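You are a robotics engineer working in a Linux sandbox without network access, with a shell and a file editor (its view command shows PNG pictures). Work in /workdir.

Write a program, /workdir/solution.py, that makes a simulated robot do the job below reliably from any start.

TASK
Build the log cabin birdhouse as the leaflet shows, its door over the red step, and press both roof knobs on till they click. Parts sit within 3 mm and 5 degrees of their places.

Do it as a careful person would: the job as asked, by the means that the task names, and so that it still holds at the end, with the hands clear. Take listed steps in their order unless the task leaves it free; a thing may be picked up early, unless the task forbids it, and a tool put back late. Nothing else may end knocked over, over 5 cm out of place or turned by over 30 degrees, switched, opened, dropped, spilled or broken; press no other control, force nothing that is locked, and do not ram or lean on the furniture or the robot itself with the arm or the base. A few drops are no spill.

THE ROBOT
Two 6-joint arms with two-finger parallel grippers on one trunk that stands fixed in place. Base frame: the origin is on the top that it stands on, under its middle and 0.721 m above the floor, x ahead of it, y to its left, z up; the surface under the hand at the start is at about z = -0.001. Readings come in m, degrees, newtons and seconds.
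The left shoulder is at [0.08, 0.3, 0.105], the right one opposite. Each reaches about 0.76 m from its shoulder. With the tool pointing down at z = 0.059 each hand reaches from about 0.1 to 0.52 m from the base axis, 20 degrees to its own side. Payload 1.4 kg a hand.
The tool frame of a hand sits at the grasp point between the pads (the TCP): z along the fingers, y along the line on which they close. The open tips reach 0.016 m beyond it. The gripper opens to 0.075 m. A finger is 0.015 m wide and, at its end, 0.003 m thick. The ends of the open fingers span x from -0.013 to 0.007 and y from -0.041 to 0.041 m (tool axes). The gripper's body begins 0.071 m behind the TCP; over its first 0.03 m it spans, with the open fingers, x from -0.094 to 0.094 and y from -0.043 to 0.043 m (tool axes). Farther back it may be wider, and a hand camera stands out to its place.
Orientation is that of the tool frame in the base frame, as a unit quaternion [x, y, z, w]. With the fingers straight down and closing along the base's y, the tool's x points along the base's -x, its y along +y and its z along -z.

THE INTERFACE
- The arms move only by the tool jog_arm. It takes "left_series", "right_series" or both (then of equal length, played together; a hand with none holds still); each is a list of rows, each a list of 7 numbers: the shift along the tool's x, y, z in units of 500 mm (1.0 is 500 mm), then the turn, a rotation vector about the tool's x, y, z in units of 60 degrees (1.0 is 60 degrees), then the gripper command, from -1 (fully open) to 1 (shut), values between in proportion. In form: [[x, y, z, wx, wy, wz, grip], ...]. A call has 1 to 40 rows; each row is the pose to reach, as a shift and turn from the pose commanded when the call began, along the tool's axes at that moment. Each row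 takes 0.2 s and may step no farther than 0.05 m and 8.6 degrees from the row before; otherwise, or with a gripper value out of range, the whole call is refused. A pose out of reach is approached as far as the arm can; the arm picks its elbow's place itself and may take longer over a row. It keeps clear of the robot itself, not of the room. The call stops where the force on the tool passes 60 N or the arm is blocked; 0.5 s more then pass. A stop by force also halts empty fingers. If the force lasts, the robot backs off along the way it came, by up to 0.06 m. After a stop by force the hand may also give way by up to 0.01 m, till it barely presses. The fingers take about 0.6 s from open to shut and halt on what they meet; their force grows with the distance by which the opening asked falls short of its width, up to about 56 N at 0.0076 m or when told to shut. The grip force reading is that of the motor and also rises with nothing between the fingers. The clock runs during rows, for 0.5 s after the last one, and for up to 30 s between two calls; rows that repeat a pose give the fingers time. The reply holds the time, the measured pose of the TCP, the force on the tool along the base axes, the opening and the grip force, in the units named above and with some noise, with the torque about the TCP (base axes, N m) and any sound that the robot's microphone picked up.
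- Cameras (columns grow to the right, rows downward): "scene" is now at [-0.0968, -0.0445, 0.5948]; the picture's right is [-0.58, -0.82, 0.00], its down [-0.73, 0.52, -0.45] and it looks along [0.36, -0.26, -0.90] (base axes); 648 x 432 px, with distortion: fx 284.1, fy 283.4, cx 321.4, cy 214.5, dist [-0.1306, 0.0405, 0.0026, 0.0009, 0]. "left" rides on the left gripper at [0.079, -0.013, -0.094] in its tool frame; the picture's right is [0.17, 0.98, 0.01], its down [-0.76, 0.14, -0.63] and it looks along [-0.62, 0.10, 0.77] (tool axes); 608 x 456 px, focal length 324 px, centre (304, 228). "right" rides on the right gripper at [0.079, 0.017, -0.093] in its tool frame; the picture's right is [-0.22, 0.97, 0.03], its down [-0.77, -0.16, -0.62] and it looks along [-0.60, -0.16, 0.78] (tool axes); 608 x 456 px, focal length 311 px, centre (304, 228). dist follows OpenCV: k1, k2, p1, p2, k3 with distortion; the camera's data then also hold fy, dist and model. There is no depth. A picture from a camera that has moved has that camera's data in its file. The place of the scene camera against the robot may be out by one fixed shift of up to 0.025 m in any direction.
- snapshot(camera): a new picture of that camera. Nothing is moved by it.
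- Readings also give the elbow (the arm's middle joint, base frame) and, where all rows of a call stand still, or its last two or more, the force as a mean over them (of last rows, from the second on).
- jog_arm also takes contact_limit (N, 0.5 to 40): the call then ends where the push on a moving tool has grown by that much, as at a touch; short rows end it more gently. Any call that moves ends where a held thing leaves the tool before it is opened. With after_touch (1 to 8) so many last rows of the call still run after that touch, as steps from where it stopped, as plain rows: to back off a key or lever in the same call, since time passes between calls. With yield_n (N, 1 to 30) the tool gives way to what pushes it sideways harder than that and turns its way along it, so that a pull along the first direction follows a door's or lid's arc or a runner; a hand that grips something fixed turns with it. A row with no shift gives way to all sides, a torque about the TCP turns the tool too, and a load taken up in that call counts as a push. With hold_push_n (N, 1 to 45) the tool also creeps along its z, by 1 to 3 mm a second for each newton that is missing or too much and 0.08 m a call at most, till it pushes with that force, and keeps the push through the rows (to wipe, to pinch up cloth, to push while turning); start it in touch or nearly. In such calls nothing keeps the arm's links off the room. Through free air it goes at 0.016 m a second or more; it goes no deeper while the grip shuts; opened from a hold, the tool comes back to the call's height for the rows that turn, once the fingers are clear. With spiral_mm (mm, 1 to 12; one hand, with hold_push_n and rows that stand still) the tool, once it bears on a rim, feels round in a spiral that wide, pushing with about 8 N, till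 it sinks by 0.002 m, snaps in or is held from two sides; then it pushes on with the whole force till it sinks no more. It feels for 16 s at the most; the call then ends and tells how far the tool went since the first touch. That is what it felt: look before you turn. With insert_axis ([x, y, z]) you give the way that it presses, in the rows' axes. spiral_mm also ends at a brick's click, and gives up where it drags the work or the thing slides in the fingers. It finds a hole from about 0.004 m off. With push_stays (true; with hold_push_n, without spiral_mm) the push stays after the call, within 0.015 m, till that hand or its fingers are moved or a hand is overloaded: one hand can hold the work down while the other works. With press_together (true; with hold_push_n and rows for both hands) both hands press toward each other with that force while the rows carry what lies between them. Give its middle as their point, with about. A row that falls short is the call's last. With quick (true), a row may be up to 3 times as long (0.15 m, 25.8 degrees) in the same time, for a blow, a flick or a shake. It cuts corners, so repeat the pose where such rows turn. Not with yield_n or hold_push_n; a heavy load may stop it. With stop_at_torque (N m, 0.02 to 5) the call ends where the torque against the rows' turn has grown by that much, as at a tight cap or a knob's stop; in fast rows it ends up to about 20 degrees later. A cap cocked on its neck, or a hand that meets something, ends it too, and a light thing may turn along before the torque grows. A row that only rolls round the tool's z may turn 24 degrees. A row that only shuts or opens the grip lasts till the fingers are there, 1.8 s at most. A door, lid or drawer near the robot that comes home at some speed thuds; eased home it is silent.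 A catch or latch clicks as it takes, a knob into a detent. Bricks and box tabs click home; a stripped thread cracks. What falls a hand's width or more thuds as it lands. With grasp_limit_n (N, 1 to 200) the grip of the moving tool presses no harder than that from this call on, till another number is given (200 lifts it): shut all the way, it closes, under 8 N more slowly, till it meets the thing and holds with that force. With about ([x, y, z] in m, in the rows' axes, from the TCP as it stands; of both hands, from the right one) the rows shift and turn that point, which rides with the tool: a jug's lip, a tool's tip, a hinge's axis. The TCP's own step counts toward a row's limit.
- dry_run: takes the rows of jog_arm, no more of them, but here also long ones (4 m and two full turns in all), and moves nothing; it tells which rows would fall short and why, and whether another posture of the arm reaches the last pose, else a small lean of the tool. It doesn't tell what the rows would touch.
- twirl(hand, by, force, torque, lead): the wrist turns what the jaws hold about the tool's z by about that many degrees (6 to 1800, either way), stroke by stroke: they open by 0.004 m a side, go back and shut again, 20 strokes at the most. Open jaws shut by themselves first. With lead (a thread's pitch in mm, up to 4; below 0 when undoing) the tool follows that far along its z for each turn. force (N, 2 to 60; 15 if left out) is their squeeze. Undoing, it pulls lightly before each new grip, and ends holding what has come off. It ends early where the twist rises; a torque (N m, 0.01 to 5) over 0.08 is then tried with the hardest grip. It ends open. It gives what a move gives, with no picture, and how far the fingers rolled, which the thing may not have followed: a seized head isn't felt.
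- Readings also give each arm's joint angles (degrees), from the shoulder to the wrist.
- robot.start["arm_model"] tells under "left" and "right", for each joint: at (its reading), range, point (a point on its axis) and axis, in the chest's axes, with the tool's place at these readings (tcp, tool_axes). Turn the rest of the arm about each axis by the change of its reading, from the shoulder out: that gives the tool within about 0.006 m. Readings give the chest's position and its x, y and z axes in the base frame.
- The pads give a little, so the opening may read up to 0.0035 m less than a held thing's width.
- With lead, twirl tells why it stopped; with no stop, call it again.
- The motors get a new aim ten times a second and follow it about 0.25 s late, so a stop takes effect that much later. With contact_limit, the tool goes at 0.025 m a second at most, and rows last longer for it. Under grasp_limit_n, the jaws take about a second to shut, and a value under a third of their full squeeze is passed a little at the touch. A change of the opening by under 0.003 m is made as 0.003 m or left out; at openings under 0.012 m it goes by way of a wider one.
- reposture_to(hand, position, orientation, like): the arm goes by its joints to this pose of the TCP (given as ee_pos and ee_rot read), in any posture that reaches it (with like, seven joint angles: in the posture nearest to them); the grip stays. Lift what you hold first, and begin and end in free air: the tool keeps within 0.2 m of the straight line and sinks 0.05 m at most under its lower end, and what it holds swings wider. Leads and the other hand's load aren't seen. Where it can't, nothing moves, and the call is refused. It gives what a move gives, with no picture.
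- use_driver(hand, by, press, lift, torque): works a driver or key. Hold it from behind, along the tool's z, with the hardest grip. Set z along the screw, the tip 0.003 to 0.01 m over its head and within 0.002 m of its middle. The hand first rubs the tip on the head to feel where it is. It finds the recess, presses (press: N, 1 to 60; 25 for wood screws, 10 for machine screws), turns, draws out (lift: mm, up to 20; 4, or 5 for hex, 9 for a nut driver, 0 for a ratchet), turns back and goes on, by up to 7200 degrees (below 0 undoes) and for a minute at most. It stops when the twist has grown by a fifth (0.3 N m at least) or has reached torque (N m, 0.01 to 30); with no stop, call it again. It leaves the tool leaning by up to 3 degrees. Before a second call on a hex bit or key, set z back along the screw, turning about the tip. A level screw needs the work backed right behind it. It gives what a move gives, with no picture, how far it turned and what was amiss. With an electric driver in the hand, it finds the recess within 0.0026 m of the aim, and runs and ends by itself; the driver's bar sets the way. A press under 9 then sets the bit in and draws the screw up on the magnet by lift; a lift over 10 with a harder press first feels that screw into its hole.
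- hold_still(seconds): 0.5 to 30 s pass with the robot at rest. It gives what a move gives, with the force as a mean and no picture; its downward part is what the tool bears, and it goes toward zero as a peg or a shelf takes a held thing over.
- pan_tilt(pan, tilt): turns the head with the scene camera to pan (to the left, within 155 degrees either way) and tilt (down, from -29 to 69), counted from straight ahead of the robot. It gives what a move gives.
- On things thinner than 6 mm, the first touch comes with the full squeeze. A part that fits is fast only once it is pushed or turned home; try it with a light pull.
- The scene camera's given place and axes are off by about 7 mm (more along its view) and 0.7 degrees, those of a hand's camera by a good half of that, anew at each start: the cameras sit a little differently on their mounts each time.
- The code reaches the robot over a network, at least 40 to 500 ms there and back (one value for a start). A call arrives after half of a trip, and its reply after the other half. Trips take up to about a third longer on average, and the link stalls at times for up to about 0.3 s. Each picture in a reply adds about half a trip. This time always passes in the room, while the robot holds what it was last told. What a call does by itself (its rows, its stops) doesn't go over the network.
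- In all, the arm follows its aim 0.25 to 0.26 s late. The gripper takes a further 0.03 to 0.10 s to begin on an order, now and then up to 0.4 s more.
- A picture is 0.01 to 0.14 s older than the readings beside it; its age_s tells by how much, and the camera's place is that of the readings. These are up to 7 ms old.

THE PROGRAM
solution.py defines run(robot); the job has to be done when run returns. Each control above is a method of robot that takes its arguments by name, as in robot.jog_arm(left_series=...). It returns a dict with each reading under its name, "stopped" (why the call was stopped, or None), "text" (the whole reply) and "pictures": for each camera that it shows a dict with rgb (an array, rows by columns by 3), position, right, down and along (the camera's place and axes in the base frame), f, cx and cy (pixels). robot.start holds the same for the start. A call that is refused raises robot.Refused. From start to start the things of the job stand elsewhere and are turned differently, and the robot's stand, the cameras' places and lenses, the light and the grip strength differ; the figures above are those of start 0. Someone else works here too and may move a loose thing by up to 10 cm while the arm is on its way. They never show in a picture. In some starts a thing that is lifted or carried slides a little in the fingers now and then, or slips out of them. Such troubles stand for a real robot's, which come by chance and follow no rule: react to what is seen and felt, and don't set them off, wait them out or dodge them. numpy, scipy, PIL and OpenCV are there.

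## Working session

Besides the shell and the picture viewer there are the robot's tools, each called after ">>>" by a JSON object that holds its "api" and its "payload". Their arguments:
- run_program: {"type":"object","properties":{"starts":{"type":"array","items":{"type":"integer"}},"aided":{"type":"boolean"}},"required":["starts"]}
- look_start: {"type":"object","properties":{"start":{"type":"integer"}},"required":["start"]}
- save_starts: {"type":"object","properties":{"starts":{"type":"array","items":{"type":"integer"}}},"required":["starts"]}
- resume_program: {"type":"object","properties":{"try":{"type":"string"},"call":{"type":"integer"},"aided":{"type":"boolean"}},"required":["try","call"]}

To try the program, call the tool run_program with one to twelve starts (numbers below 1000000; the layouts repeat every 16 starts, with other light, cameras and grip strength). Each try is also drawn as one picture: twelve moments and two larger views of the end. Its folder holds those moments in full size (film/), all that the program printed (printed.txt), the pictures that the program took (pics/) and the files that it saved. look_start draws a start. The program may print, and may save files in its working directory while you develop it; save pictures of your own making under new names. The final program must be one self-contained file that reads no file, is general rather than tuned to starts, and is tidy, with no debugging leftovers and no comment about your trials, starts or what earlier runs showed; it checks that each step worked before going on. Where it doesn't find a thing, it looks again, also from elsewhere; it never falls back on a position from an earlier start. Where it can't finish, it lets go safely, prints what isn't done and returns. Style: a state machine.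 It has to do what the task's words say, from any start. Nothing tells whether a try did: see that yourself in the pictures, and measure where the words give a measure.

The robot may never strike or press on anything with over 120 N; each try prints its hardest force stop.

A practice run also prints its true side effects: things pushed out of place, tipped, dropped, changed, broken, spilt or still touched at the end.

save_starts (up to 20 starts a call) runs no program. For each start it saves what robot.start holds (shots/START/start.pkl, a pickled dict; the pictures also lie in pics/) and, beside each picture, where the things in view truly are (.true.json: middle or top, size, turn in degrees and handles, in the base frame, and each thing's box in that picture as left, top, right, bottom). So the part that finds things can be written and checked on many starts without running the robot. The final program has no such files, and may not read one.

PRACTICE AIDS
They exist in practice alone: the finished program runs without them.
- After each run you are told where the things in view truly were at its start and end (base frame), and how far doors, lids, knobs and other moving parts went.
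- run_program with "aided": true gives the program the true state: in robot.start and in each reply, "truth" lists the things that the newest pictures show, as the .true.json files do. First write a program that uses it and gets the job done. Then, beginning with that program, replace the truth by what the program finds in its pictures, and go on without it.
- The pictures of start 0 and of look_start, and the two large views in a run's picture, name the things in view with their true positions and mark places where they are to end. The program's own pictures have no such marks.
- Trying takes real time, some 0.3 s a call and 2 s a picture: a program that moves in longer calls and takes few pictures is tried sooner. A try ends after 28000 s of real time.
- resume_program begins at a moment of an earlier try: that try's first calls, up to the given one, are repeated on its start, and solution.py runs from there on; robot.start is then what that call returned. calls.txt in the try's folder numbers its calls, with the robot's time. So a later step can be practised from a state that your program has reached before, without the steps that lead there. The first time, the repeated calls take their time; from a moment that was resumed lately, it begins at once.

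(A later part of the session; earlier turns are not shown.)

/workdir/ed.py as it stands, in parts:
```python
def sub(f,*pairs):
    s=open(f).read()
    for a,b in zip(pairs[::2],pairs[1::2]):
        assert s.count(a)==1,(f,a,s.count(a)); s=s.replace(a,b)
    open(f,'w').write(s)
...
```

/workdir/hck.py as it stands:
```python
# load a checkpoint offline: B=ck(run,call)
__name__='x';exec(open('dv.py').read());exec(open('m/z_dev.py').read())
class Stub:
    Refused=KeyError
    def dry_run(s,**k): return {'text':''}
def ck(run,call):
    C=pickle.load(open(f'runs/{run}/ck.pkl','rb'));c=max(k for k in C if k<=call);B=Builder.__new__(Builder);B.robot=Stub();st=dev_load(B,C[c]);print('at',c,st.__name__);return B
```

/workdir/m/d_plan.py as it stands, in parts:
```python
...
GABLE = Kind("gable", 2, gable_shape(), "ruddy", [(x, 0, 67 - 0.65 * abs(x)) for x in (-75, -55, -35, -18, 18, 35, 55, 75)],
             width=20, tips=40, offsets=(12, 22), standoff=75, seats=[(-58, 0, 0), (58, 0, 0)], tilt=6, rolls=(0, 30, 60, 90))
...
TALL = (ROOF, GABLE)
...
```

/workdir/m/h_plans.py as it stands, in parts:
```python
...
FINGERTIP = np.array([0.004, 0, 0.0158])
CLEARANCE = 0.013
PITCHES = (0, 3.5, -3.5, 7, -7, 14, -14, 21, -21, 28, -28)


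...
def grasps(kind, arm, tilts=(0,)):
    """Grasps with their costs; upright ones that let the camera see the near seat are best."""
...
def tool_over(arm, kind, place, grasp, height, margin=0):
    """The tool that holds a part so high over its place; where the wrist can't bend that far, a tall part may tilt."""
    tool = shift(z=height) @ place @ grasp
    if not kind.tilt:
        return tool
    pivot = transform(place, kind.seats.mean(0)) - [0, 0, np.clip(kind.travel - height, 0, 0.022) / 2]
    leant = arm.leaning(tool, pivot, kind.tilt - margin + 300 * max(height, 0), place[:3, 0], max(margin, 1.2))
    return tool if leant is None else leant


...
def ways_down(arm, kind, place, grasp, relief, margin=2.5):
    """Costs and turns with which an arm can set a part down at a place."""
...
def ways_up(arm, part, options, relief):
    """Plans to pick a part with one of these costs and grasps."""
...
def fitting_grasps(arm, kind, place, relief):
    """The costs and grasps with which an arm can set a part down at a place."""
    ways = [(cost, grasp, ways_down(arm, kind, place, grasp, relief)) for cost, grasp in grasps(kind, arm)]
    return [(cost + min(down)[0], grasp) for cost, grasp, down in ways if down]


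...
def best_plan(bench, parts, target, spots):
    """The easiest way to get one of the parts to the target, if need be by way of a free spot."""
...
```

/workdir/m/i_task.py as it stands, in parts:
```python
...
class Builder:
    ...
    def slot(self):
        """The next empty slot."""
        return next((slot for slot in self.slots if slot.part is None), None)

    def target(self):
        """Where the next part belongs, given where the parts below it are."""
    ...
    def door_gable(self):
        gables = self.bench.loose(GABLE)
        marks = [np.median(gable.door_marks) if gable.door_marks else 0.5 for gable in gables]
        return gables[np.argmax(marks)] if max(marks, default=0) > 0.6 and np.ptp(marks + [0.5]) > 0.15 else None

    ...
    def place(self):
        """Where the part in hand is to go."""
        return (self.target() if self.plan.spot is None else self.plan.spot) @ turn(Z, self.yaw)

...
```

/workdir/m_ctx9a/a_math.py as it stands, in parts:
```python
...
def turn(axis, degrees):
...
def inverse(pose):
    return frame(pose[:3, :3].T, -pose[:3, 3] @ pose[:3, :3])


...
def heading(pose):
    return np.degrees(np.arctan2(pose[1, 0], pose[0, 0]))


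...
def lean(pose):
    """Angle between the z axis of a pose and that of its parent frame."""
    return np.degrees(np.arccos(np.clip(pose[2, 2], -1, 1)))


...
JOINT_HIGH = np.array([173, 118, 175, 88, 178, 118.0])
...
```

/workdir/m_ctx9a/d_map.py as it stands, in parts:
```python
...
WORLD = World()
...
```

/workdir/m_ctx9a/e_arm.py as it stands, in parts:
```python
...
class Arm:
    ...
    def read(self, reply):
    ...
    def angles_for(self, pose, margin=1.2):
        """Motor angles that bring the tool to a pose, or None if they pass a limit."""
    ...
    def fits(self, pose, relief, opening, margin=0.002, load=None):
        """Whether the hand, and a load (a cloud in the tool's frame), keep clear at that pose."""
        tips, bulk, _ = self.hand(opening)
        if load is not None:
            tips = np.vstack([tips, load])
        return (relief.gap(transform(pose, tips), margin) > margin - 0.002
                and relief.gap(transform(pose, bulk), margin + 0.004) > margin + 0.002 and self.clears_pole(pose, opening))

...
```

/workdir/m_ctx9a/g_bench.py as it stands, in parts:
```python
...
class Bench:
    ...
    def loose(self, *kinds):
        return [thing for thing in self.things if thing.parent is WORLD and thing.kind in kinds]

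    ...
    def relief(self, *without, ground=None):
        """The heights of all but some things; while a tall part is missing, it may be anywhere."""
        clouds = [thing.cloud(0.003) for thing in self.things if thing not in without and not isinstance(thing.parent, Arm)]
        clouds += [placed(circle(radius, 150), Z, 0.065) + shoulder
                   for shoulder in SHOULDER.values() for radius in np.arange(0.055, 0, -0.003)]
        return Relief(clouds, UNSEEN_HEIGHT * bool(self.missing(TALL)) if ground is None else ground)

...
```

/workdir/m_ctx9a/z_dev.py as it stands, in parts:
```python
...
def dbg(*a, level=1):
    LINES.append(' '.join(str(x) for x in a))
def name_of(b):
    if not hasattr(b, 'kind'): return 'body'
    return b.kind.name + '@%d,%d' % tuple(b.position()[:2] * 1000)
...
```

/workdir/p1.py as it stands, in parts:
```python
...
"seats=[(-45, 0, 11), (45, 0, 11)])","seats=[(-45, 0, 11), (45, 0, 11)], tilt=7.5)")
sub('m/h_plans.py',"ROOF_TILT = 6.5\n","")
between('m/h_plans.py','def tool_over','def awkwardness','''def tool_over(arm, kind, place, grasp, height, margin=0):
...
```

```bash
cd /workdir && cat > t73.py <<'E'
exec(open('hck.py').read())
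import io,contextlib
JOINT_HIGH[3]=float(sys.argv[1])
for d in sorted(sum((glob.glob('runs/'+g) for g in sys.argv[2:]),[])):
    L=open(d+'/dbg.txt').read().splitlines();out=d[5:]
    for nm in ('door gable','plain gable','roof','knob 1'):
        idx=[i for i,l in enumerate(L) if l.startswith('== approach '+nm)]
        if not idx: continue
        with contextlib.redirect_stdout(io.StringIO()): B=ck(d[5:],int(L[idx[0]].split()[-1]))
        b=B.bench;k=B.slot.kind;parts=[B.door_gable()] if B.slot.door else b.loose(k);t=time.time()
        p=best_plan(b,parts,B.target(),B.spots)
        old=L[idx[0]-1].split('@')[1].split()[1] if '@' in L[idx[0]-1] else '?'
        if p is None: out+=f' | {nm[:4]} NONE';continue
        w=ways_down(b.right,k,B.target(),p.grasp,b.relief(),1);le=''
        if w and p.spot is None:
            pl=B.target()@turn(Z,min(w)[1]);le='%.0f'%lean(inverse(pl@p.grasp)@tool_over(b.right,k,pl,p.grasp,0))
        out+=f' | {nm[:4]} {old}->{p.cost:.1f} p{180-lean(p.grasp):.0f} L{le}'+' via'*(p.spot is not None)
    print(out,flush=True)
E
export OMP_NUM_THREADS=1 OPENBLAS_NUM_THREADS=1
python t73.py 88 '020_start8[4-7]' '022_*' > o1.txt 2>&1 & python t73.py 84 '020_start8[4-7]' '022_*' > o2.txt 2>&1; wait; cat o1.txt; echo; cat o2.txt
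```

```text
020_start84 | door 0.2->0.2 p0 L0 | plai 0.09->0.1 p0 L0 | roof 2.14->2.4 p0 L0 | knob 1.42->1.4 p14 L0
020_start85 | door 0.43->0.4 p0 L0 | plai 0.34->0.3 p0 L0 | roof 1.14->1.4 p7 L0 | knob 1.43->1.4 p14 L0
020_start86 | door 1.47->1.5 p0 L0 | plai 1.52->1.5 p0 L0 | roof 1.48->1.5 p14 L0 | knob 1.56->1.6 p14 L0
020_start87 | door 0.29->0.3 p0 L0 | plai 0.12->0.1 p0 L0 | roof 2.59->2.9 p0 L0 | knob 1.45->1.5 p14 L0
022_start88 | door 1.1->1.1 p4 L0 | plai 1.16->1.2 p4 L0 | roof 1.71->1.7 p14 L0 | knob 0.72->0.7 p7 L0
022_start89 | door 0.48->0.5 p0 L0 | plai 0.6->0.6 p0 L0 | roof 1.55->1.6 p14 L0 | knob 1.43->1.4 p14 L0
022_start90 | door 0.15->0.1 p0 L0 | plai 0.25->0.3 p0 L0 | roof 2.13->2.5 p14 L0 | knob 1.44->1.4 p14 L0
022_start91 | door 1.81->2.3 p4 L0
022_start92 | door 0.29->0.3 p0 L0 | plai 0.14->0.1 p0 L0 | roof 2.07->2.3 p7 L0 | knob 1.46->1.5 p14 L0
022_start93 | door 0.51->0.5 p0 L0 | plai 0.58->0.6 p0 L0 | roof 1.28->1.5 p0 L0 | knob 0.71->0.7 p7 L0
022_start94 | door 0.56->0.6 p0 L0 | plai 0.6->0.6 p0 L0 | roof 1.01->1.0 p7 L0 | knob 1.42->1.4 p14 L0
022_start95 | door 0.5->0.5 p0 L0 | plai 0.45->0.4 p0 L0 | roof 0.44->0.8 p7 L0 | knob 0.04->0.0 p0 L0
022_start96 | door 0.49->0.5 p0 L0 | plai 0.38->0.4 p0 L0 | roof 2.25->2.7 p21 L0 | knob 1.42->1.4 p14 L0
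022_start97 | door 0.02->0.0 p0 L0 | plai 0.21->0.2 p0 L0 | roof 1.48->1.8 p0 L0 | knob 0.71->0.7 p7 L0
022_start98 | door 0.9->0.9 p0 L0 | plai 0.87->0.9 p0 L0 | roof 0.76->1.5 p14 L0 | knob 1.43->1.4 p14 L0
022_start99 | door 0.47->0.5 p0 L0 | plai 0.48->0.5 p0 L0 | roof 1.48->1.8 p14 L0 | knob 1.41->1.4 p14 L0

020_start84 | door 0.2->0.2 p0 L0 | plai 0.09->0.1 p0 L0 | roof 2.14->3.5 p0 L2 | knob 1.42->1.4 p14 L0
020_start85 | door 0.43->0.8 p0 L0 | plai 0.34->0.3 p0 L0 | roof 1.14->1.9 p14 L0 | knob 1.43->1.4 p14 L0
020_start86 | door 1.47->1.5 p0 L0 | plai 1.52->2.3 p0 L0 | roof 1.48->2.5 p21 L0 | knob 1.56->1.6 p14 L0
020_start87 | door 0.29->0.3 p0 L0 | plai 0.12->0.1 p0 L0 | roof 2.59->4.2 p4 L3 | knob 1.45->1.5 p14 L0
022_start88 | door 1.1->1.1 p4 L0 | plai 1.16->2.6 p0 L0 | roof 1.71->2.4 p21 L0 | knob 0.72->1.4 p14 L0
022_start89 | door 0.48->0.5 p0 L0 | plai 0.6->0.6 p0 L0 | roof 1.55->1.9 p14 L0 | knob 1.43->1.4 p14 L0
022_start90 | door 0.15->0.1 p0 L0 | plai 0.25->0.3 p0 L0 | roof 2.13->4.0 p14 L0 | knob 1.44->1.4 p14 L0
022_start91 | door 1.81->2.8 p4 L0
022_start92 | door 0.29->0.4 p0 L0 | plai 0.14->0.1 p0 L0 | roof 2.07->3.2 p7 L0 | knob 1.46->1.5 p14 L0
022_start93 | door 0.51->0.5 p0 L0 | plai 0.58->0.6 p0 L0 | roof 1.28->2.2 p0 L0 | knob 0.71->1.4 p14 L0
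022_start94 | door 0.56->0.6 p0 L0 | plai 0.6->0.6 p0 L0 | roof 1.01->1.7 p14 L0 | knob 1.42->1.4 p14 L0
022_start95 | door 0.5->0.5 p0 L0 | plai 0.45->0.4 p0 L0 | roof 0.44->1.6 p14 L0 | knob 0.04->0.7 p7 L0
022_start96 | door 0.49->0.5 p0 L0 | plai NONE | roof 2.25->3.0 p21 L0 | knob 1.42->1.4 p14 L0
022_start97 | door 0.02->0.0 p0 L0 | plai 0.21->0.2 p0 L0 | roof 1.48->2.8 p0 L0 | knob 0.71->1.4 p14 L0
022_start98 | door 0.9->0.9 p0 L0 | plai 0.87->0.9 p0 L0 | roof 0.76->1.5 p14 L0 | knob 1.43->1.4 p14 L0
022_start99 | door 0.47->0.5 p0 L0 | plai 0.48->0.5 p0 L0 | roof 1.48->1.8 p14 L0 | knob 1.41->1.4 p14 L0
```

```bash
cd /workdir && grep -n "== approach plain gable" runs/022_start96/dbg.txt | head -1; cat > t74.py <<'E'
exec(open('hck.py').read())
JOINT_HIGH[3]=84
L=open('runs/022_start96/dbg.txt').read().splitlines()
c=[int(l.split()[-1]) for l in L if l.startswith('== approach plain gable')][0]
B=ck('022_start96',c);b=B.bench;a=b.right;rel=b.relief()
print([name_of(t) for t in b.things if t.parent is WORLD]); print(a.belief[a.model][:6])
T=B.target();print(T[:3,3]*1000,heading(T))
for cost,g in grasps(GABLE,a)[:11]:
  for yaw in (0,180):
    low,high=(tool_over(a,GABLE,T@turn(Z,yaw),g,z,2.5) for z in (0,.013))
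    if a.angles_for(low,-8) is not None: print(round(cost,1),yaw,a.angles_for(low,-8),a.angles_for(high,-8),a.fits(low,rel,.03), [round(p.cost,1) for p in ways_up(a,b.loose(GABLE)[0],[(0,g)],b.relief(b.loose(GABLE)[0]))])
E
python t74.py
```

```text
905:== approach plain gable t=876 call 533
at 533 choose
['leaflet@-124,-272', 'floor@253,-261', 'roof@45,-574', 'gable@183,-21', 'knob@260,95', 'knob@17,82']
[ 0.9 -0.1  0.1 -1.2 -0.7  0.1]
[ 208.5 -259.6   75.9] 87.26874270145224
0.0 0 [  2.9 -26.6 123.8  84.8  90.8  96.5] [  2.9 -26.1 120.6  87.6  90.8  96.5] True [np.float64(0.1)]
0.0 180 [ 25.6 -25.9 123.5  81.3  91.6 -60.9] [ 23.6 -22.5 118.5  85.5  90.1 -62.9] True [np.float64(0.1)]
0.4 0 [ -1.1 -26.9 124.6  84.2  87.3  92.5] [ -1.1 -26.5 121.4  87.   87.3  92.5] True [np.float64(0.1)]
0.4 180 [ 26.8 -21.2 121.3  83.1  93.1 -59.7] [ 26.7 -20.9 118.1  86.   93.1 -59.8] True [np.float64(0.1)]
0.4 0 [  6.9 -25.9 122.8  85.8  94.2 100.6] [  6.9 -25.5 119.6  88.5  94.2 100.6] True [np.float64(0.1)]
0.4 180 [ 21.5 -26.4 123.1  81.5  87.8 -65. ] [ 20.3 -23.8 118.6  85.2  86.9 -66.2] True [np.float64(0.1)]
0.7 0 [ -5.1 -26.9 125.3  83.7  83.9  88.5] [ -5.1 -26.5 122.2  86.5  83.9  88.5] True [np.float64(0.1)]
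0.7 180 [ 29.7 -19.4 120.9  83.7  95.9 -56.7] [ 29.6 -19.2 117.8  86.6  95.9 -56.7] True [np.float64(0.1)]
0.7 0 [ 10.9 -25.  121.9  86.9  97.4 104.6] [ 10.9 -24.6 118.7  89.7  97.4 104.6] True [np.float64(0.1)]
0.7 180 [ 17.7 -27.6 123.3  81.4  84.3 -68.6] [ 16.7 -24.9 118.8  85.2  83.6 -69.6] True [np.float64(0.1)]
1.4 0 [-12.7 -26.  126.9  83.4  77.2  80.6] [-12.7 -25.8 123.8  86.2  77.2  80.6] True []
1.4 180 [ 34.7 -15.4 120.3  85.3 101.  -51.1] [ 34.7 -15.3 117.3  88.2 101.  -51.1] True []
1.4 0 [ 18.4 -22.4 120.   89.7 103.5 112.6] None True [np.float64(0.1)]
1.4 180 [ 10.  -30.5 124.4  81.4  77.3 -76. ] [  9.  -26.4 119.2  85.6  76.5 -77.1] True [np.float64(0.1)]
2.1 0 [-19.6 -24.  128.4  83.6  70.9  73. ] [-19.6 -23.9 125.4  86.5  70.9  73. ] True []
2.1 180 [ 39.  -10.9 119.7  87.  105.4 -45.8] [ 38.9 -11.  116.9  90.  105.4 -45.9] True []
2.1 180 [  0.8 -27.2 122.9  84.3  69.3 -85.3] [  0.8 -26.7 119.6  87.1  69.3 -85.3] True [np.float64(0.1)]
2.8 0 [-25.5 -21.  129.9  84.2  65.3  65.6] [-25.5 -21.1 127.1  87.2  65.3  65.6] True []
2.8 180 [ 42.4  -6.  119.3  88.9 109.2 -40.9] [ 42.4  -6.4 116.6  92.  109.2 -40.9] True []
2.8 180 [ -7.5 -26.3 123.2  86.8  62.4 -94.4] [ -7.5 -25.8 120.   89.5  62.4 -94.4] True [np.float64(0.4)]
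```

```bash
cd /workdir && cp m_ctx9a/d_plan.py m/d_plan.py && cat > p2.py <<'E'
from ed import *
sub('m/h_plans.py',"CLEARANCE = 0.013\n","CLEARANCE = 0.013\nMOST_TILT = 7.5\n","if not kind.tilt:","if kind not in TALL:","kind.tilt - margin","MOST_TILT - margin",
'''    ways = [(cost, grasp, ways_down(arm, kind, place, grasp, relief)) for cost, grasp in grasps(kind, arm)]
    return [(cost + min(down)[0], grasp) for cost, grasp, down in ways if down]
''','''    for margin in (2.5, 1.2):
        ways = [(cost, grasp, ways_down(arm, kind, place, grasp, relief, margin)) for cost, grasp in grasps(kind, arm)]
        options = [(cost + min(down)[0], grasp) for cost, grasp, down in ways if down]
        if options:
            break
    return options
''','"""The costs and grasps with which an arm can set a part down at a place."""','"""The costs and grasps with which an arm can set a part down at a place, if need be near its limits."""')
E
python p2.py && python t73.py 84 022_start96 && python - <<'E'
exec(open('hck.py').read())
B=ck('022_start91',567);b=B.bench
p=best_plan(b,[B.door_gable()],B.target(),B.spots);print(p.cost,180-lean(p.grasp),p.spot)
E
python build.py CAP=5000 'JOINT_HIGH[3]=84'
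```

```text
022_start96 | door 0.49->0.5 p0 L0 | plai 0.38->2.4 p4 L0 | roof 2.25->3.0 p21 L0 | knob 1.42->1.4 p14 L0
at 567 choose
2.3071208362350037 3.5000000000000284 None
2618 lines 130 kB
```

>>> {"api": "run_program", "payload": {"starts": [100,103,104,106,108,112,119], "aided": true}}

```text
start 100: the program ran to its end; ended at 873 s after 673 calls; force stops 0; side effects: none; picture: runs/023_start100/film.png
truly, at the start (base frame, m): birdhouse floor middle [0.25, -0.458, 0.009], turned -29.0 degrees; long log middle [0.059, -0.859, 0.012], turned -28.0 degrees; long log middle [0.096, -0.808, 0.012], turned -29.0 degrees; short log middle [0.382, -0.352, 0.012], turned -37.0 degrees; short log middle [0.418, -0.317, 0.012], turned -31.0 degrees; long log middle [0.12, -0.765, 0.012], turned -28.0 degrees; long log middle [0.126, -0.717, 0.012], turned -19.0 degrees; short log middle [0.429, -0.26, 0.012], turned -46.0 degrees; short log middle [0.471, -0.224, 0.012], turned -30.0 degrees; long log middle [0.146, -0.664, 0.012], turned -23.0 degrees; long log middle [0.192, -0.628, 0.012], turned -26.0 degrees; short log middle [0.509, -0.195, 0.012], turned -27.0 degrees; short log middle [0.524, -0.14, 0.012], turned -34.0 degrees; door gable middle [0.324, -0.208, 0.05], turned -140.0 degrees; plain gable middle [0.262, -0.174, 0.05], turned 48.0 degrees; birdhouse roof middle [-0.123, -0.602, 0.038], turned 150.0 degrees
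truly, at the end (base frame, m): birdhouse floor middle [0.25, -0.458, 0.009], turned -29.0 degrees; short log middle [0.207, -0.416, 0.032], turned -118.0 degrees; short log middle [0.309, -0.472, 0.032], turned -118.0 degrees; long log middle [0.279, -0.404, 0.042], turned -29.0 degrees; short log middle [0.309, -0.472, 0.052], turned -119.0 degrees; long log middle [0.279, -0.404, 0.022], turned -29.0 degrees; short log middle [0.309, -0.473, 0.071], turned -119.0 degrees; birdhouse roof middle [0.257, -0.445, 0.117], turned 152.0 degrees; roof knob middle [0.237, -0.484, 0.166], turned -38.0 degrees; roof knob middle [0.279, -0.405, 0.166], turned -79.0 degrees; roof tray middle [0.052, -0.699, 0.002], turned 61.0 degrees; gable tray middle [0.389, -0.205, 0.002], turned 54.0 degrees
The birdhouse is built and both knobs have clicked.
final 17 worst long log 5 [1.2, -0.0, -0.5] 
placed 17 pictures 120 real 1209 cpu 111 sim 871.1

start 103: the program ran to its end; ended at 993 s after 682 calls; force stops 0; side effects: none; picture: runs/023_start103/film.png
truly, at the start (base frame, m): birdhouse floor middle [0.268, -0.261, 0.007], turned 174.0 degrees; long log middle [0.314, -0.706, 0.01], turned -179.0 degrees; long log middle [0.313, -0.657, 0.01], turned 2.0 degrees; short log middle [0.408, -0.088, 0.01], turned -3.0 degrees; short log middle [0.41, -0.039, 0.01], turned -2.0 degrees; long log middle [0.311, -0.608, 0.01], turned 3.0 degrees; long log middle [0.295, -0.55, 0.01], turned 14.0 degrees; short log middle [0.423, 0.016, 0.01], turned 18.0 degrees; short log middle [0.403, 0.062, 0.01], turned -176.0 degrees; long log middle [0.3, -0.496, 0.01], turned 2.0 degrees; long log middle [0.307, -0.462, 0.01], turned 3.0 degrees; short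 log middle [0.412, 0.104, 0.01], turned -2.0 degrees; short log middle [0.423, 0.153, 0.01], turned 1.0 degrees; door gable middle [0.27, 0.004, 0.048], turned -85.0 degrees; plain gable middle [0.209, -0.008, 0.048], turned -92.0 degrees; birdhouse roof middle [0.062, -0.569, 0.036], turned -17.0 degrees
truly, at the end (base frame, m): birdhouse floor middle [0.268, -0.261, 0.007], turned 174.0 degrees; long log middle [0.262, -0.323, 0.039], turned -6.0 degrees; short log middle [0.324, -0.283, 0.03], turned 84.0 degrees; short log middle [0.209, -0.272, 0.03], turned 84.0 degrees; long log middle [0.271, -0.233, 0.039], turned -6.0 degrees; short log middle [0.324, -0.284, 0.049], turned 84.0 degrees; short log middle [0.209, -0.272, 0.049], turned -96.0 degrees; long log middle [0.262, -0.322, 0.02], turned -6.0 degrees; long log middle [0.271, -0.232, 0.02], turned -6.0 degrees; short log middle [0.323, -0.284, 0.069], turned 84.0 degrees; short log middle [0.208, -0.272, 0.069], turned 84.0 degrees; birdhouse roof middle [0.265, -0.276, 0.115], turned -6.0 degrees; roof knob middle [0.261, -0.322, 0.164], turned -157.0 degrees; roof knob middle [0.27, -0.233, 0.164], turned -178.0 degrees; roof tray middle [0.219, -0.587, 0.0], turned 92.0 degrees; birdhouse leaflet middle [-0.165, -0.312, 0.126], turned 85.0 degrees
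The birdhouse is built and both knobs have clicked.
final 17 worst roof [1.4, -0.8, 0.0] 
placed 17 pictures 115 real 1281 cpu 104 sim 991.0

start 104: the program ran to its end; ended at 1057 s after 715 calls; force stops 0; side effects: none; picture: runs/023_start104/film.png
truly, at the start (base frame, m): birdhouse floor middle [0.259, -0.23, 0.007], turned 97.0 degrees; long log middle [0.423, -0.656, 0.009], turned -156.0 degrees; long log middle [0.404, -0.616, 0.009], turned 24.0 degrees; short log middle [0.332, -0.032, 0.009], turned 0.0 degrees; short log middle [0.3, 0.004, 0.009], turned 180.0 degrees; long log middle [0.39, -0.57, 0.009], turned 14.0 degrees; long log middle [0.38, -0.527, 0.009], turned 12.0 degrees; short log middle [0.323, 0.059, 0.009], turned 1.0 degrees; short log middle [0.313, 0.098, 0.009], turned 7.0 degrees; long log middle [0.369, -0.469, 0.009], turned -166.0 degrees; long log middle [0.347, -0.426, 0.009], turned 6.0 degrees; short log middle [0.291, 0.147, 0.009], turned 5.0 degrees; short log middle [0.284, 0.185, 0.009], turned 4.0 degrees; door gable middle [0.123, -0.003, 0.048], turned -82.0 degrees; plain gable middle [0.2, -0.004, 0.048], turned -79.0 degrees; birdhouse roof middle [0.118, -0.613, 0.036], turned 151.0 degrees
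truly, at the end (base frame, m): birdhouse floor middle [0.259, -0.23, 0.007], turned 97.0 degrees; long log middle [0.199, -0.237, 0.059], turned 97.0 degrees; long log middle [0.288, -0.226, 0.059], turned -83.0 degrees; short log middle [0.251, -0.289, 0.029], turned 7.0 degrees; short log middle [0.236, -0.174, 0.049], turned -173.0 degrees; long log middle [0.199, -0.237, 0.039], turned 97.0 degrees; long log middle [0.288, -0.226, 0.039], turned 97.0 degrees; short log middle [0.236, -0.174, 0.029], turned 7.0 degrees; short log middle [0.251, -0.29, 0.069], turned 7.0 degrees; long log middle [0.198, -0.237, 0.02], turned -83.0 degrees; long log middle [0.288, -0.226, 0.02], turned 97.0 degrees; short log middle [0.25, -0.289, 0.049], turned -173.0 degrees; short log middle [0.237, -0.175, 0.069], turned -173.0 degrees; door gable middle [0.289, -0.227, 0.117], turned -83.0 degrees; plain gable middle [0.199, -0.237, 0.117], turned -83.0 degrees; birdhouse roof middle [0.243, -0.232, 0.115], turned -83.0 degrees
The birdhouse is built and both knobs have clicked.
final 15 worst door gable [-0.7, -1.1, -0.5] 
placed 17 pictures 137 real 1381 cpu 165 sim 1055.4

start 106: the program ran to its end; ended at 1054 s after 701 calls; force stops 0; side effects: none; picture: runs/023_start106/film.png
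truly, at the start (base frame, m): birdhouse floor middle [0.257, -0.248, 0.011], turned -13.0 degrees; long log middle [0.311, -0.688, 0.014], turned -175.0 degrees; long log middle [0.314, -0.63, 0.014], turned 8.0 degrees; short log middle [0.376, -0.071, 0.014], turned -4.0 degrees; short log middle [0.374, -0.024, 0.014], turned 6.0 degrees; long log middle [0.319, -0.589, 0.014], turned 5.0 degrees; long log middle [0.299, -0.541, 0.014], turned -5.0 degrees; short log middle [0.38, 0.025, 0.014], turned -169.0 degrees; short log middle [0.378, 0.083, 0.014], turned -2.0 degrees; long log middle [0.296, -0.501, 0.014], turned -3.0 degrees; long log middle [0.314, -0.452, 0.014], turned -172.0 degrees; short log middle [0.367, 0.123, 0.014], turned 2.0 degrees; short log middle [0.355, 0.177, 0.014], turned 1.0 degrees; door gable middle [0.158, 0.021, 0.052], turned 90.0 degrees; plain gable middle [0.227, 0.018, 0.052], turned 78.0 degrees; birdhouse roof middle [0.075, -0.571, 0.041], turned 28.0 degrees
truly, at the end (base frame, m): birdhouse floor middle [0.257, -0.249, 0.011], turned -13.0 degrees; short log middle [0.205, -0.222, 0.054], turned 77.0 degrees; short log middle [0.318, -0.247, 0.034], turned 77.0 degrees; long log middle [0.271, -0.19, 0.044], turned -13.0 degrees; long log middle [0.251, -0.278, 0.044], turned -13.0 degrees; short log middle [0.204, -0.221, 0.034], turned -103.0 degrees; long log middle [0.251, -0.277, 0.024], turned -13.0 degrees; long log middle [0.27, -0.189, 0.024], turned 167.0 degrees; door gable middle [0.251, -0.277, 0.121], turned -12.0 degrees; plain gable middle [0.27, -0.189, 0.121], turned -12.0 degrees; birdhouse roof middle [0.26, -0.233, 0.119], turned 168.0 degrees; roof knob middle [0.251, -0.277, 0.169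], turned 64.0 degrees; roof knob middle [0.27, -0.189, 0.169], turned 131.0 degrees; roof tray middle [0.225, -0.572, 0.005], turned 94.0 degrees
carry: there is no clear way
carry: there is no clear way
The birdhouse is built and both knobs have clicked.
final 17 worst short log 3 [1.3, -1.4, 0.5] 
placed 17 pictures 124 real 1366 cpu 111 sim 1051.6

start 108: the program ran to its end; ended at 1009 s after 705 calls; force stops 0; side effects: none; picture: runs/023_start108/film.png
truly, at the start (base frame, m): birdhouse floor middle [0.322, -0.202, 0.01], turned 171.0 degrees; long log middle [0.393, -0.623, 0.013], turned -4.0 degrees; long log middle [0.398, -0.583, 0.013], turned -7.0 degrees; short log middle [0.417, -0.058, 0.013], turned -13.0 degrees; short log middle [0.413, -0.004, 0.013], turned 5.0 degrees; long log middle [0.384, -0.531, 0.013], turned -15.0 degrees; long log middle [0.397, -0.491, 0.013], turned -19.0 degrees; short log middle [0.418, 0.045, 0.013], turned -1.0 degrees; short log middle [0.423, 0.103, 0.013], turned -7.0 degrees; long log middle [0.404, -0.434, 0.013], turned 179.0 degrees; long log middle [0.406, -0.379, 0.013], turned -2.0 degrees; short log middle [0.427, 0.142, 0.013], turned -6.0 degrees; short log middle [0.427, 0.18, 0.013], turned -2.0 degrees; door gable middle [0.289, 0.032, 0.051], turned -96.0 degrees; plain gable middle [0.219, 0.051, 0.051], turned -102.0 degrees; birdhouse roof middle [0.12, -0.52, 0.04], turned 34.0 degrees
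truly, at the end (base frame, m): birdhouse floor middle [0.322, -0.202, 0.01], turned 171.0 degrees; short log middle [0.263, -0.209, 0.033], turned 81.0 degrees; long log middle [0.313, -0.262, 0.043], turned -9.0 degrees; long log middle [0.313, -0.263, 0.023], turned -9.0 degrees; long log middle [0.327, -0.174, 0.043], turned 171.0 degrees; long log middle [0.327, -0.174, 0.023], turned -9.0 degrees; short log middle [0.263, -0.209, 0.073], turned 81.0 degrees; birdhouse roof middle [0.32, -0.218, 0.118], turned -9.0 degrees; roof knob middle [0.313, -0.263, 0.168], turned -151.0 degrees; roof knob middle [0.327, -0.174, 0.168], turned 179.0 degrees; roof tray middle [0.308, -0.496, 0.004], turned 87.0 degrees
The birdhouse is built and both knobs have clicked.
final 17 worst long log 6 [-1.6, 0.5, 0.5] 
placed 17 pictures 119 real 1321 cpu 96 sim 1006.5

start 112: the program ran to its end; ended at 1847 s after 626 calls; force stops 0; side effects: none; picture: runs/023_start112/film.png
truly, at the start (base frame, m): birdhouse floor middle [0.267, -0.264, 0.012], turned 87.0 degrees; long log middle [0.204, -0.695, 0.014], turned 171.0 degrees; long log middle [0.213, -0.651, 0.014], turned -2.0 degrees; short log middle [0.364, -0.127, 0.014], turned -9.0 degrees; short log middle [0.377, -0.072, 0.014], turned -2.0 degrees; long log middle [0.222, -0.61, 0.014], turned -6.0 degrees; long log middle [0.216, -0.547, 0.014], turned -9.0 degrees; short log middle [0.377, -0.031, 0.014], turned -7.0 degrees; short log middle [0.381, 0.031, 0.014], turned -9.0 degrees; long log middle [0.235, -0.505, 0.014], turned 176.0 degrees; long log middle [0.217, -0.459, 0.014], turned -11.0 degrees; short log middle [0.399, 0.067, 0.014], turned 167.0 degrees; short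 log middle [0.396, 0.114, 0.014], turned -7.0 degrees; door gable middle [0.261, -0.028, 0.053], turned -98.0 degrees; plain gable middle [0.185, -0.024, 0.053], turned -102.0 degrees; birdhouse roof middle [0.036, -0.574, 0.044], turned -99.0 degrees
truly, at the end (base frame, m): birdhouse floor middle [0.267, -0.264, 0.012], turned 87.0 degrees; long log middle [0.206, -0.26, 0.045], turned -93.0 degrees; long log middle [0.296, -0.265, 0.065], turned 87.0 degrees; short log middle [0.255, -0.205, 0.035], turned -4.0 degrees; short log middle [0.248, -0.321, 0.035], turned -4.0 degrees; long log middle [0.296, -0.266, 0.045], turned 87.0 degrees; long log middle [0.206, -0.26, 0.025], turned 86.0 degrees; short log middle [0.248, -0.321, 0.055], turned -3.0 degrees; short log middle [0.255, -0.205, 0.055], turned -3.0 degrees; long log middle [0.296, -0.265, 0.025], turned -94.0 degrees; long log middle [0.217, -0.459, 0.014], turned -11.0 degrees; short log middle [0.399, 0.067, 0.014], turned 167.0 degrees; short log middle [0.396, 0.114, 0.014], turned -7.0 degrees; door gable middle [0.261, -0.028, 0.053], turned -98.0 degrees; plain gable middle [0.185, -0.024, 0.053], turned -102.0 degrees; birdhouse roof middle [0.036, -0.574, 0.044], turned -99.0 degrees
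search: a long log can't be found
search: a long log can't be found
search: a long log can't be found
Not done: long log 6, short log 5, short log 6, door gable, plain gable, roof, knob 1, knob 2, pressing the knobs home
final 9 worst short log 2 [0.3, -0.9, 0.5] 
placed 9 pictures 154 real 2732 cpu 1242 sim 1844.9

start 119: the program ran to its end; ended at 917 s after 712 calls; force stops 0; side effects: none; picture: runs/023_start119/film.png
truly, at the start (base frame, m): birdhouse floor middle [0.268, -0.261, 0.007], turned 174.0 degrees; long log middle [0.314, -0.706, 0.01], turned -179.0 degrees; long log middle [0.313, -0.657, 0.01], turned 2.0 degrees; short log middle [0.408, -0.088, 0.01], turned -3.0 degrees; short log middle [0.41, -0.039, 0.01], turned -2.0 degrees; long log middle [0.311, -0.608, 0.01], turned 3.0 degrees; long log middle [0.295, -0.55, 0.01], turned 14.0 degrees; short log middle [0.423, 0.016, 0.01], turned 18.0 degrees; short log middle [0.403, 0.062, 0.01], turned -176.0 degrees; long log middle [0.3, -0.496, 0.01], turned 2.0 degrees; long log middle [0.307, -0.462, 0.01], turned 3.0 degrees; short log middle [0.412, 0.104, 0.01], turned -2.0 degrees; short log middle [0.423, 0.153, 0.01], turned 1.0 degrees; door gable middle [0.27, 0.004, 0.048], turned -85.0 degrees; plain gable middle [0.209, -0.008, 0.048], turned -92.0 degrees; birdhouse roof middle [0.065, -0.56, 0.036], turned 159.0 degrees
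truly, at the end (base frame, m): birdhouse floor middle [0.268, -0.261, 0.007], turned 174.0 degrees; long log middle [0.261, -0.322, 0.039], turned -6.0 degrees; short log middle [0.323, -0.283, 0.03], turned 84.0 degrees; long log middle [0.27, -0.233, 0.039], turned -6.0 degrees; short log middle [0.324, -0.283, 0.049], turned 84.0 degrees; long log middle [0.261, -0.322, 0.02], turned -6.0 degrees; long log middle [0.27, -0.233, 0.02], turned -6.0 degrees; short log middle [0.324, -0.283, 0.069], turned 84.0 degrees; short log middle [0.209, -0.271, 0.069], turned 84.0 degrees; birdhouse roof middle [0.267, -0.276, 0.115], turned 174.0 degrees; roof knob middle [0.271, -0.231, 0.164], turned -115.0 degrees; roof knob middle [0.261, -0.322, 0.164], turned 156.0 degrees; roof tray middle [0.219, -0.587, 0.0], turned 92.0 degrees; birdhouse leaflet middle [-0.165, -0.312, 0.126], turned 85.0 degrees
The birdhouse is built and both knobs have clicked.
final 17 worst short log 2 [0.5, 1.2, 0.5] 
placed 17 pictures 120 real 1238 cpu 114 sim 915.7
```

```bash
cd /workdir && grep -nE "FOUND|forget|SETBACK|== (search|survey|find)|plan " runs/023_start112/dbg.txt | cut -c1-130 | head -70
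```

```text
5:   FOUND leaflet@-126,-270 0.58 z 0.8 lean 1
7:   FOUND floor@254,-266 0.62 z 0.0 lean 0
9:   FOUND roof@42,-580 0.79 z 5.3 lean 1
11:   FOUND gable@262,-32 0.61 z 5.7 lean 0
12:   FOUND gable@186,-28 0.57 z 6.2 lean 0
23:== survey long log 1 t=37 call 23
27:   FOUND long log@240,-504 0.7 z 6.3 lean 0
34:   FOUND long log@223,-545 0.74 z 6.6 lean 0
36:   FOUND long log@229,-607 0.6 z 7.4 lean 0
44:   FOUND long log@220,-650 0.63 z 6.3 lean 0
58:   FOUND long log@211,-693 0.66 z 6.6 lean 0
64:   FOUND short log@379,-27 0.67 z 5.5 lean 0
66:   FOUND short log@379,-68 0.65 z 6.1 lean 0
68:   FOUND short log@367,-124 0.7 z 6.1 lean 0
95:   FOUND short log@382,34 0.67 z 6.0 lean 0
97:   FOUND short log@400,70 0.57 z 5.6 lean 0
99:   FOUND knob@266,93 0.64 z 6.0 lean 0
113:   FOUND short log@395,119 0.58 z 6.3 lean 0
134:   forget short log@395,74
149:   FOUND knob@17,83 0.62 z 4.0 lean 0
159:   plan right long log@243,-501 0.99 0 [13.6  0.   9.3] 0 Plan tool 0 att 0 False
199:   plan right long log@225,-543 2.01 0 [13.6  0.   9.3] 0 Plan tool 0 att 0 False
241:   plan right short log@376,-65 0.39 180 [2.  0.  9.3] 0 Plan tool 0 att 0 False
310:   plan right short log@364,-121 0.29 0 [2.  0.  9.3] 0 Plan tool 1 att 0 False
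359:   plan right long log@231,-606 0.95 0 [13.6  0.   9.3] 0 Plan tool 0 att 0 False
409:   plan right long log@214,-692 1.81 0 [13.6  0.   9.3] 0 Plan tool 1 att 0 False
480:   plan right short log@375,-24 0.22 0 [2.  0.  9.3] 0 Plan tool 0 att 0 False
533:   plan right short log@377,37 1.07 0 [11.5  0.   9.6] 4 Plan tool 3 att 0 False
604:   plan right long log@222,-648 0.99 0 [13.6  0.   9.3] 0 Plan tool 1 att 0 False
652:== search long log 6 t=477 call 353
695:   FOUND short log@394,73 0.59 z 6.3 lean 0
793:!! SETBACK a long log can't be found
796:== search long log 6 t=670 call 449
947:   forget short log@394,74
964:!! SETBACK a long log can't be found
967:== search long log 6 t=1210 call 536
1073:   FOUND short log@400,71 0.67 z 1.0 lean 1
1164:!! SETBACK a long log can't be found
```

```bash
cd /workdir && cat m/g_bench.py | sed -n 1,275p
```

```text
# -------------------------------------------------------------------------------- the bench

BALL = np.vstack([placed(circle(1, 8), axis, 0) for axis in (X, Y, Z)])
TRAY_FLOOR, UNSEEN_HEIGHT = 0.006, 0.104


def joined(bodies):
    """One shape of several bodies, in the frame of the first."""
    whole, back = Shape(), inverse(bodies[0].pose())
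    for body in bodies:
        whole.include(body.kind.shape, back @ body.pose())
    return whole


def lying(kind, pose):
    """A first pose and its errors for a thing that lies on the table or on a tray."""
    ground, level, tilt = {FLOOR: (0, 0.1, 0.05), LEAFLET: (0, 4, 2), ROOF: (0.005, 4, 2),
                           KNOB: (0.003, 3, 0.5)}.get(kind, (TRAY_FLOOR, 2, 0.7))
    return shift(z=ground + kind.rest) @ flattened(pose), spread([40, 40, level], [tilt, tilt, 8])


def landed(kind, pose):
    """The same for a part that has fallen: a small one most likely rests on one of its faces."""
    yaw, pitch, roll = Rotation.from_matrix(pose[:3, :3]).as_euler("ZYX", degrees=True)
    if kind in TALL:
        return pose, spread([40, 40, 8], 8)
    roll = np.sign(roll) * min(kind.rolls, key=lambda face: abs(face - abs(roll)))
    rotation = turn(Z, yaw) @ turn(Y, pitch * (kind in LOGS)) @ turn(X, roll)
    return shift(*pose[:3, 3]) @ rotation, spread(10, [2, 6, 6] if roll or kind in LOGS else 1)


class Bench:
    """The robot and all that is known about the things on the table."""

    def __init__(self, robot):
        self.robot, self.belief = robot, Belief()
        self.base = Body(self.belief, WORLD, shift(z=0.005), spread([0, 0, 4], [0.15, 0.15, 0]))
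        self.right, self.left = self.arms = [Arm(robot, side, self.base) for side in ("right", "left")]
        head = Body(self.belief, self.base, np.eye(4), spread(11, 0))
        self.eye = Body(self.belief, head, np.eye(4), spread(6, 0.6))
        self.things, self.hints, self.upset = [], [], set()

    # What is known

    @property
    def house(self):
        return next(iter(self.loose(FLOOR)), None)

    @property
    def mounted(self):
        """The parts of the house, from the bottom up."""
        return sorted((thing for thing in self.things if isinstance(thing.parent, Thing)), key=lambda part: part.nominal[2, 3])

    def loose(self, *kinds):
        return [thing for thing in self.things if thing.parent is WORLD and thing.kind in kinds]

    def missing(self, kinds):
        return [kind for kind in kinds if sum(thing.kind is kind for thing in self.things) < kind.count]

    def forget(self, thing):
        """Strikes a thing off and notes where to look for it; after a fall it may have been knocked over."""
        dbg('   forget', name_of(thing))  #dev
        self.things.remove(thing)
        self.hints.append((1.0, thing.kind, thing.pose()))
        if self.upset:
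            self.upset.add(thing.kind)

    def jostle(self, share=1.0):
        """Allows for a touch: the house may have slid on the table, and each part on those below it."""
        self.house.loosen(share * spread([0.4, 0.4, 0], [0, 0, 0.25]))
        parts, play = self.mounted, share * spread([0.22, 0.22, 0], [0, 0, 0.12])
        for first in range(len(parts)):
            self.belief.loosen_together({part: adjoint(inverse(part.local())) * play for part in parts[first:]})

    def relief(self, *without, ground=None):
        """The heights of all but some things; while a tall part is missing, it may be anywhere."""
        clouds = [thing.cloud(0.003) for thing in self.things if thing not in without and not isinstance(thing.parent, Arm)]
        clouds += [placed(circle(radius, 150), Z, 0.065) + shoulder
                   for shoulder in SHOULDER.values() for radius in np.arange(0.055, 0, -0.003)]
        return Relief(clouds, UNSEEN_HEIGHT * bool(self.missing(TALL)) if ground is None else ground)

    def strays(self):
        """The fallen parts that have toppled or lie on other things, from the top down."""
        strays = []
        for part in self.loose(*PARTS):
            if part.fallen:
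                points = part.cloud(0.005)
                under = self.relief(part, ground=0).under(points)
                if lean(part.pose()) > 10 or np.mean((under > 0.008) & (under < points[:, 2] + 0.003)) > 0.03:
                    strays.append(part)
        return sorted(strays, key=lambda part: -part.cloud(0.005)[:, 2].min())

    # Taking pictures

    def mask_robot(self, view, looking=None):
        back = inverse(view.camera.pose()) @ self.base.pose()
        view.picture.cover(transform(back, (POLE[:, None] + 0.025 * BALL).reshape(-1, 3)))
        for arm in self.arms:
            frames = link_frames(arm.side, arm.q)
            joints = [SHOULDER[arm.side] * [1, 1, 0.3], *(link[:3, 3] for link in frames[:4]),
                      transform(frames[4], np.array([-0.03, 0, -0.04]))]
            for a, b in list(zip(joints, joints[1:]))[:1 if arm is looking else None]:
                view.picture.cover(transform(back, (np.linspace(a, b, 5)[:, None] + 0.045 * BALL).reshape(-1, 3)))
        return view

    def look(self, arm):
        """A picture of an arm's camera."""
        return self.mask_robot(arm.look(self.things), arm)

    def overview(self, *pan_tilt):
        """A picture of the scene camera, after turning the head if angles are given."""
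        if pan_tilt:
            self.robot.pan_tilt(pan=pan_tilt[0], tilt=pan_tilt[1])
            self.eye.loosen(spread(1, 0.3))
        data = self.robot.snapshot(camera="scene")["pictures"]["scene"]
        self.eye.nominal = camera_pose(data)
        return self.mask_robot(View(data, self.eye, self.things))

    # Reading pictures

    def measure_house(self, view):
        whole = [self.house] + self.mounted
        if len(whole) == 1:
            return view.measure(self.house)
        fit = view.measure(self.house, joined(whole), view.screens(whole), spread(1.5, 1))
        if fit:
            view.measure(self.house, floor=spread(0.3, 0.25))
        return fit

    def confirm(self, view, part):
        """Measures a loose part from near by; forgets it if it isn't there or lies otherwise."""
        fit = view.find(part)
        if not (fit and fit.is_clear()):
            part.loosen(spread([12, 9, 1], [1, 1, 5]))
            farther = view.find(part)
            fit = farther if farther and farther.is_clear() else fit
        if fit and self.likelier(view, fit, part.kind, view.screens([part]))[0] is fit:
            view.accept(part, fit)
            return True
        self.forget(part)
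        return False

    def likelier(self, view, fit, kind, screens=()):
        """A fit and its kind, or those of the other kind of log or of a rolled one, if they suit the picture better."""
        if kind not in LOGS:
            return fit, kind
        guesses = [(LOGS[kind is LONG_LOG], fit.pose, spread([9, 2, 2.5], 1))]
        for roll in (45, 90, 135) if self.upset else ():
            twins = [fit.pose @ turn(X, roll), fit.pose @ turn(X, roll - 180)]
            guesses.append((kind, max(twins, key=lambda pose: view.picture.up @ pose[:3, 2]), spread(1, [3, 1, 1])))
        fits = [(fit, kind)] + [(locate(view.picture, other.shape, pose, np.diag(sigmas ** 2), screens), other)
                                for other, pose, sigmas in guesses]
        dbg('     rivals', [(k.name, round(f.score * 100), round(f.match * 100)) for f, k in fits])  #dev
        return max(fits, key=lambda pair: pair[0].score + pair[0].match)

    def register(self, view, skip=None):
        """Measures the known things in a view, and forgets those that it clearly shows to be gone."""
        kinds = PARTS if view.hand else (FLOOR, ROOF, GABLE, KNOB)
        near = [thing for thing in self.loose(*kinds) if thing is not skip and view.distance(thing) < (0.5 if view.hand else 1)]
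        shares = {thing: view.outline(thing).share for thing in near}
        shown = sorted((thing for thing in near if shares[thing] > 0.3), key=lambda thing: kinds.index(thing.kind))
        if len(shown) > 1 and np.sqrt(np.trace(self.belief.predict(shown[0], view.camera)[1][:3, :3])) > 0.012:
            whole = shown + self.mounted * (self.house in shown)
            view.measure(shown[0], joined(whole), view.screens(whole), spread(3, 1))
        for thing in shown:
            fit = self.measure_house(view) if thing is self.house else view.measure(thing)
            if fit and thing.kind is GABLE:
                self.mark_door(view, thing, fit)
            elif not fit and shares[thing] > 0.75 and view.distance(thing) < 0.36 and thing is not self.house:
                self.forget(thing)

    def mark_door(self, view, gable, fit):
        """Notes how clearly a door's rim shows on a gable, if one of its faces is in sight."""
        eye = inverse(fit.pose)[:3, 3] - [0, 0, 0.03]
        rim = Outline(view.picture, DOOR, fit.pose, [(GABLE.shape, fit.pose)] + view.screens([gable]))
        if len(rim) > 20 and (abs(eye[1]) - 0.01) / norm(eye) ** 2 > 1:
            offsets, strengths = view.picture.edges_across(rim.pixels, rim.normals, 3)
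            gable.door_marks.append((strengths ** 2 / (strengths ** 2 + 0.04 ** 2) * np.exp(-offsets ** 2 / 3)).max(1).mean())
            dbg('   door mark', name_of(gable), round(gable.door_marks[-1], 2))  #dev

    def sightings(self, view, kind):
        """Fits, with their kind, of upright things to what is not yet known in a view."""
        picture, back, blind = view.picture, inverse(view.camera.pose()), view.picture.blind
        view.cover_hand()
        for thing in self.things:
            for hull in thing.kind.shape.hulls if thing.cloud(0.01)[:, 2].max() > kind.height - 0.005 else ():
                picture.cover(transform(back @ thing.pose(), hull.points))
        poses = propose(view, kind, shift(z=0.004 + kind.rest), 0.4 if view.hand else 0.9, kind.count + 2)
        fits = [locate(picture, kind.shape, back @ pose, np.diag(spread([5, 4, 3], [1, 1, 2.5]) ** 2)) for pose in poses]
        picture.blind = blind
        dbg('     sightings', kind.name, [(round(f.merit * 100), *((view.camera.pose() @ f.pose)[:2, 3] * 1000).astype(int).tolist()) for f in fits if f.merit > .3])  #dev
        return [(fit, kind) for fit in fits if fit.merit > (0.1 if kind is LEAFLET else 0.35) and stands_out(picture, fit, kind)]

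    def fallen_sightings(self, view, kind):
        """The same for parts that may lie in any way, and on top of others."""
        picture, back, blind, hand = view.picture, inverse(view.camera.pose()), view.picture.blind, view.hand_screen()
        view.cover_hand()
        for thing in self.things:
            picture.cover_edges(view.outline(thing).pixels)
        top = max(part.cloud(0.01)[:, 2].max() for part in [self.house] + self.mounted if part.kind in (FLOOR, *LOGS))
        poses = [back @ pose for ground, roll in itertools.product(np.arange(0.008, top + 0.01, 0.028), kind.rolls)
                 for pose in propose(view, kind, shift(z=ground) @ kind.attitude(roll), 0.32, 3)]
        explained, picture.blind = picture.blind, blind
        found, relief = [], self.relief(ground=0)
        for pose in poses:
            ray = np.r_[inverse(pose)[:3, 3] * 0.045, 0, 0, 0]
            covariance = np.diag(spread(3, [12, 4, 4]) ** 2) + np.outer(ray, ray)
            fit = locate(picture, kind.shape, pose, covariance, hand)
            if fit.merit > 0.3:
                found.append(self.likelier(view, locate(picture, kind.shape, fit.pose, 0.4 * covariance, hand), kind, hand))
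        dbg('     fallen', kind.name, sorted([(round(f.score * 100), round(f.match * 100), round(f.merit * 100), *((view.camera.pose() @ f.pose)[:3, 3] * 1000).astype(int).tolist(), round(lean(view.camera.pose() @ f.pose))) for f, k in found])[::-1][:4])  #dev

        def plausible(fit, kind):
            points = transform(view.camera.pose() @ fit.pose, kind.shape.cloud(0.005))
            return (fit.merit > 0.35 and fit.score > 0.68 and stands_out(picture, fit, kind)
                    and points[:, 2].min() > -0.01 and relief.gap(points, 0) < 0.016
                    and explained.take(picture.cells(fit.outline.pixels)).mean() < 0.6)

        return [sighting for sighting in found if plausible(*sighting)]

    def find_leaflet(self, view):
        """Maps the leaflet's stand, so that the arms keep clear of it."""
        fit = max((fit for fit, _ in self.sightings(view, LEAFLET)), key=lambda fit: fit.score, default=None)
        if fit and fit.score > 0.65:
            self.add(view, fit, LEAFLET)

    def add(self, view, fit, kind, fallen=False):
        thing = Thing(self.belief, kind, *(landed if fallen else lying)(kind, view.camera.pose() @ fit.pose))
        thing.fallen = fallen
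        self.things.append(thing)
        view.accept(thing, fit)
        dbg('   FOUND', name_of(thing), round(fit.merit, 2), 'z %.1f' % (thing.position()[2] * 1000 - kind.rest * 1000), 'lean %.0f' % lean(thing.pose()))  #dev

    def discover(self, view, sure=0.5):
        """Adds the missing things that a view clearly shows, and notes hints of those that it may show."""
        for rivals in [[FLOOR], [ROOF], [GABLE], LOGS, [KNOB]] if view.hand else [[FLOOR], [ROOF], [GABLE], [KNOB]]:
            fallen = bool(self.upset & set(self.missing(rivals)) and view.hand and self.house)
            if fallen:
                found = [sighting for kind in self.missing(rivals) for sighting in self.fallen_sightings(view, kind)]
            else:
                found = [sighting for kind in rivals if self.missing(rivals) for sighting in self.sightings(view, kind)]
            claimed = []
            found.sort(key=lambda pair: -pair[0].merit - fallen * pair[0].score - 0.06 * len(self.missing([pair[1]])))
            for fit, kind in found:
                pose = view.camera.pose() @ fit.pose
                if self.taken(kind, pose, claimed):
                    continue
                claimed.append(transform(pose, kind.shape.cloud(0.003)))
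                doubt = max(0, norm(fit.pose[:3, 3]) - 0.3) if kind in (*LOGS, KNOB) else 0
                if not (fit.is_clear(1.3) if fallen else fit.merit > sure + doubt):
                    self.hints.append((fit.merit, kind, pose))
                    continue
                if len(self.missing(rivals)) > 1:
                    fit, kind = self.likelier(view, fit, kind)
                if self.missing([kind]):
                    self.add(view, fit, kind, fallen)

    def taken(self, kind, pose, claimed=()):
        """Whether a thing at that pose would lie within something else or behind the leaflet."""
        points = transform(pose, kind.shape.cloud(0.005))
        relief = Relief([np.zeros((1, 3)), *claimed, *(thing.cloud(0.003) for thing in self.things)], 0)
        return (np.mean(relief.under(points) > np.maximum(points[:, 2], 0.008)) > (0.3 if self.upset else 0.15)
                or any((inverse(leaflet.pose()) @ pose)[0, 3] < -0.03 for leaflet in self.loose(LEAFLET)))

    def next_hint(self, kinds):
        """The likeliest place where a missing thing of those kinds may be; None if none is left."""
        self.hints.sort(key=lambda hint: hint[0])
        for hint in self.hints[::-1]:
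            _, kind, pose = hint
            if kind in self.missing(kinds) and not self.taken(kind, pose):
                self.hints = [other for other in self.hints if norm((other[2] - pose)[:3, 3]) > 0.03]
                return pose[:3, 3]
        return None
```

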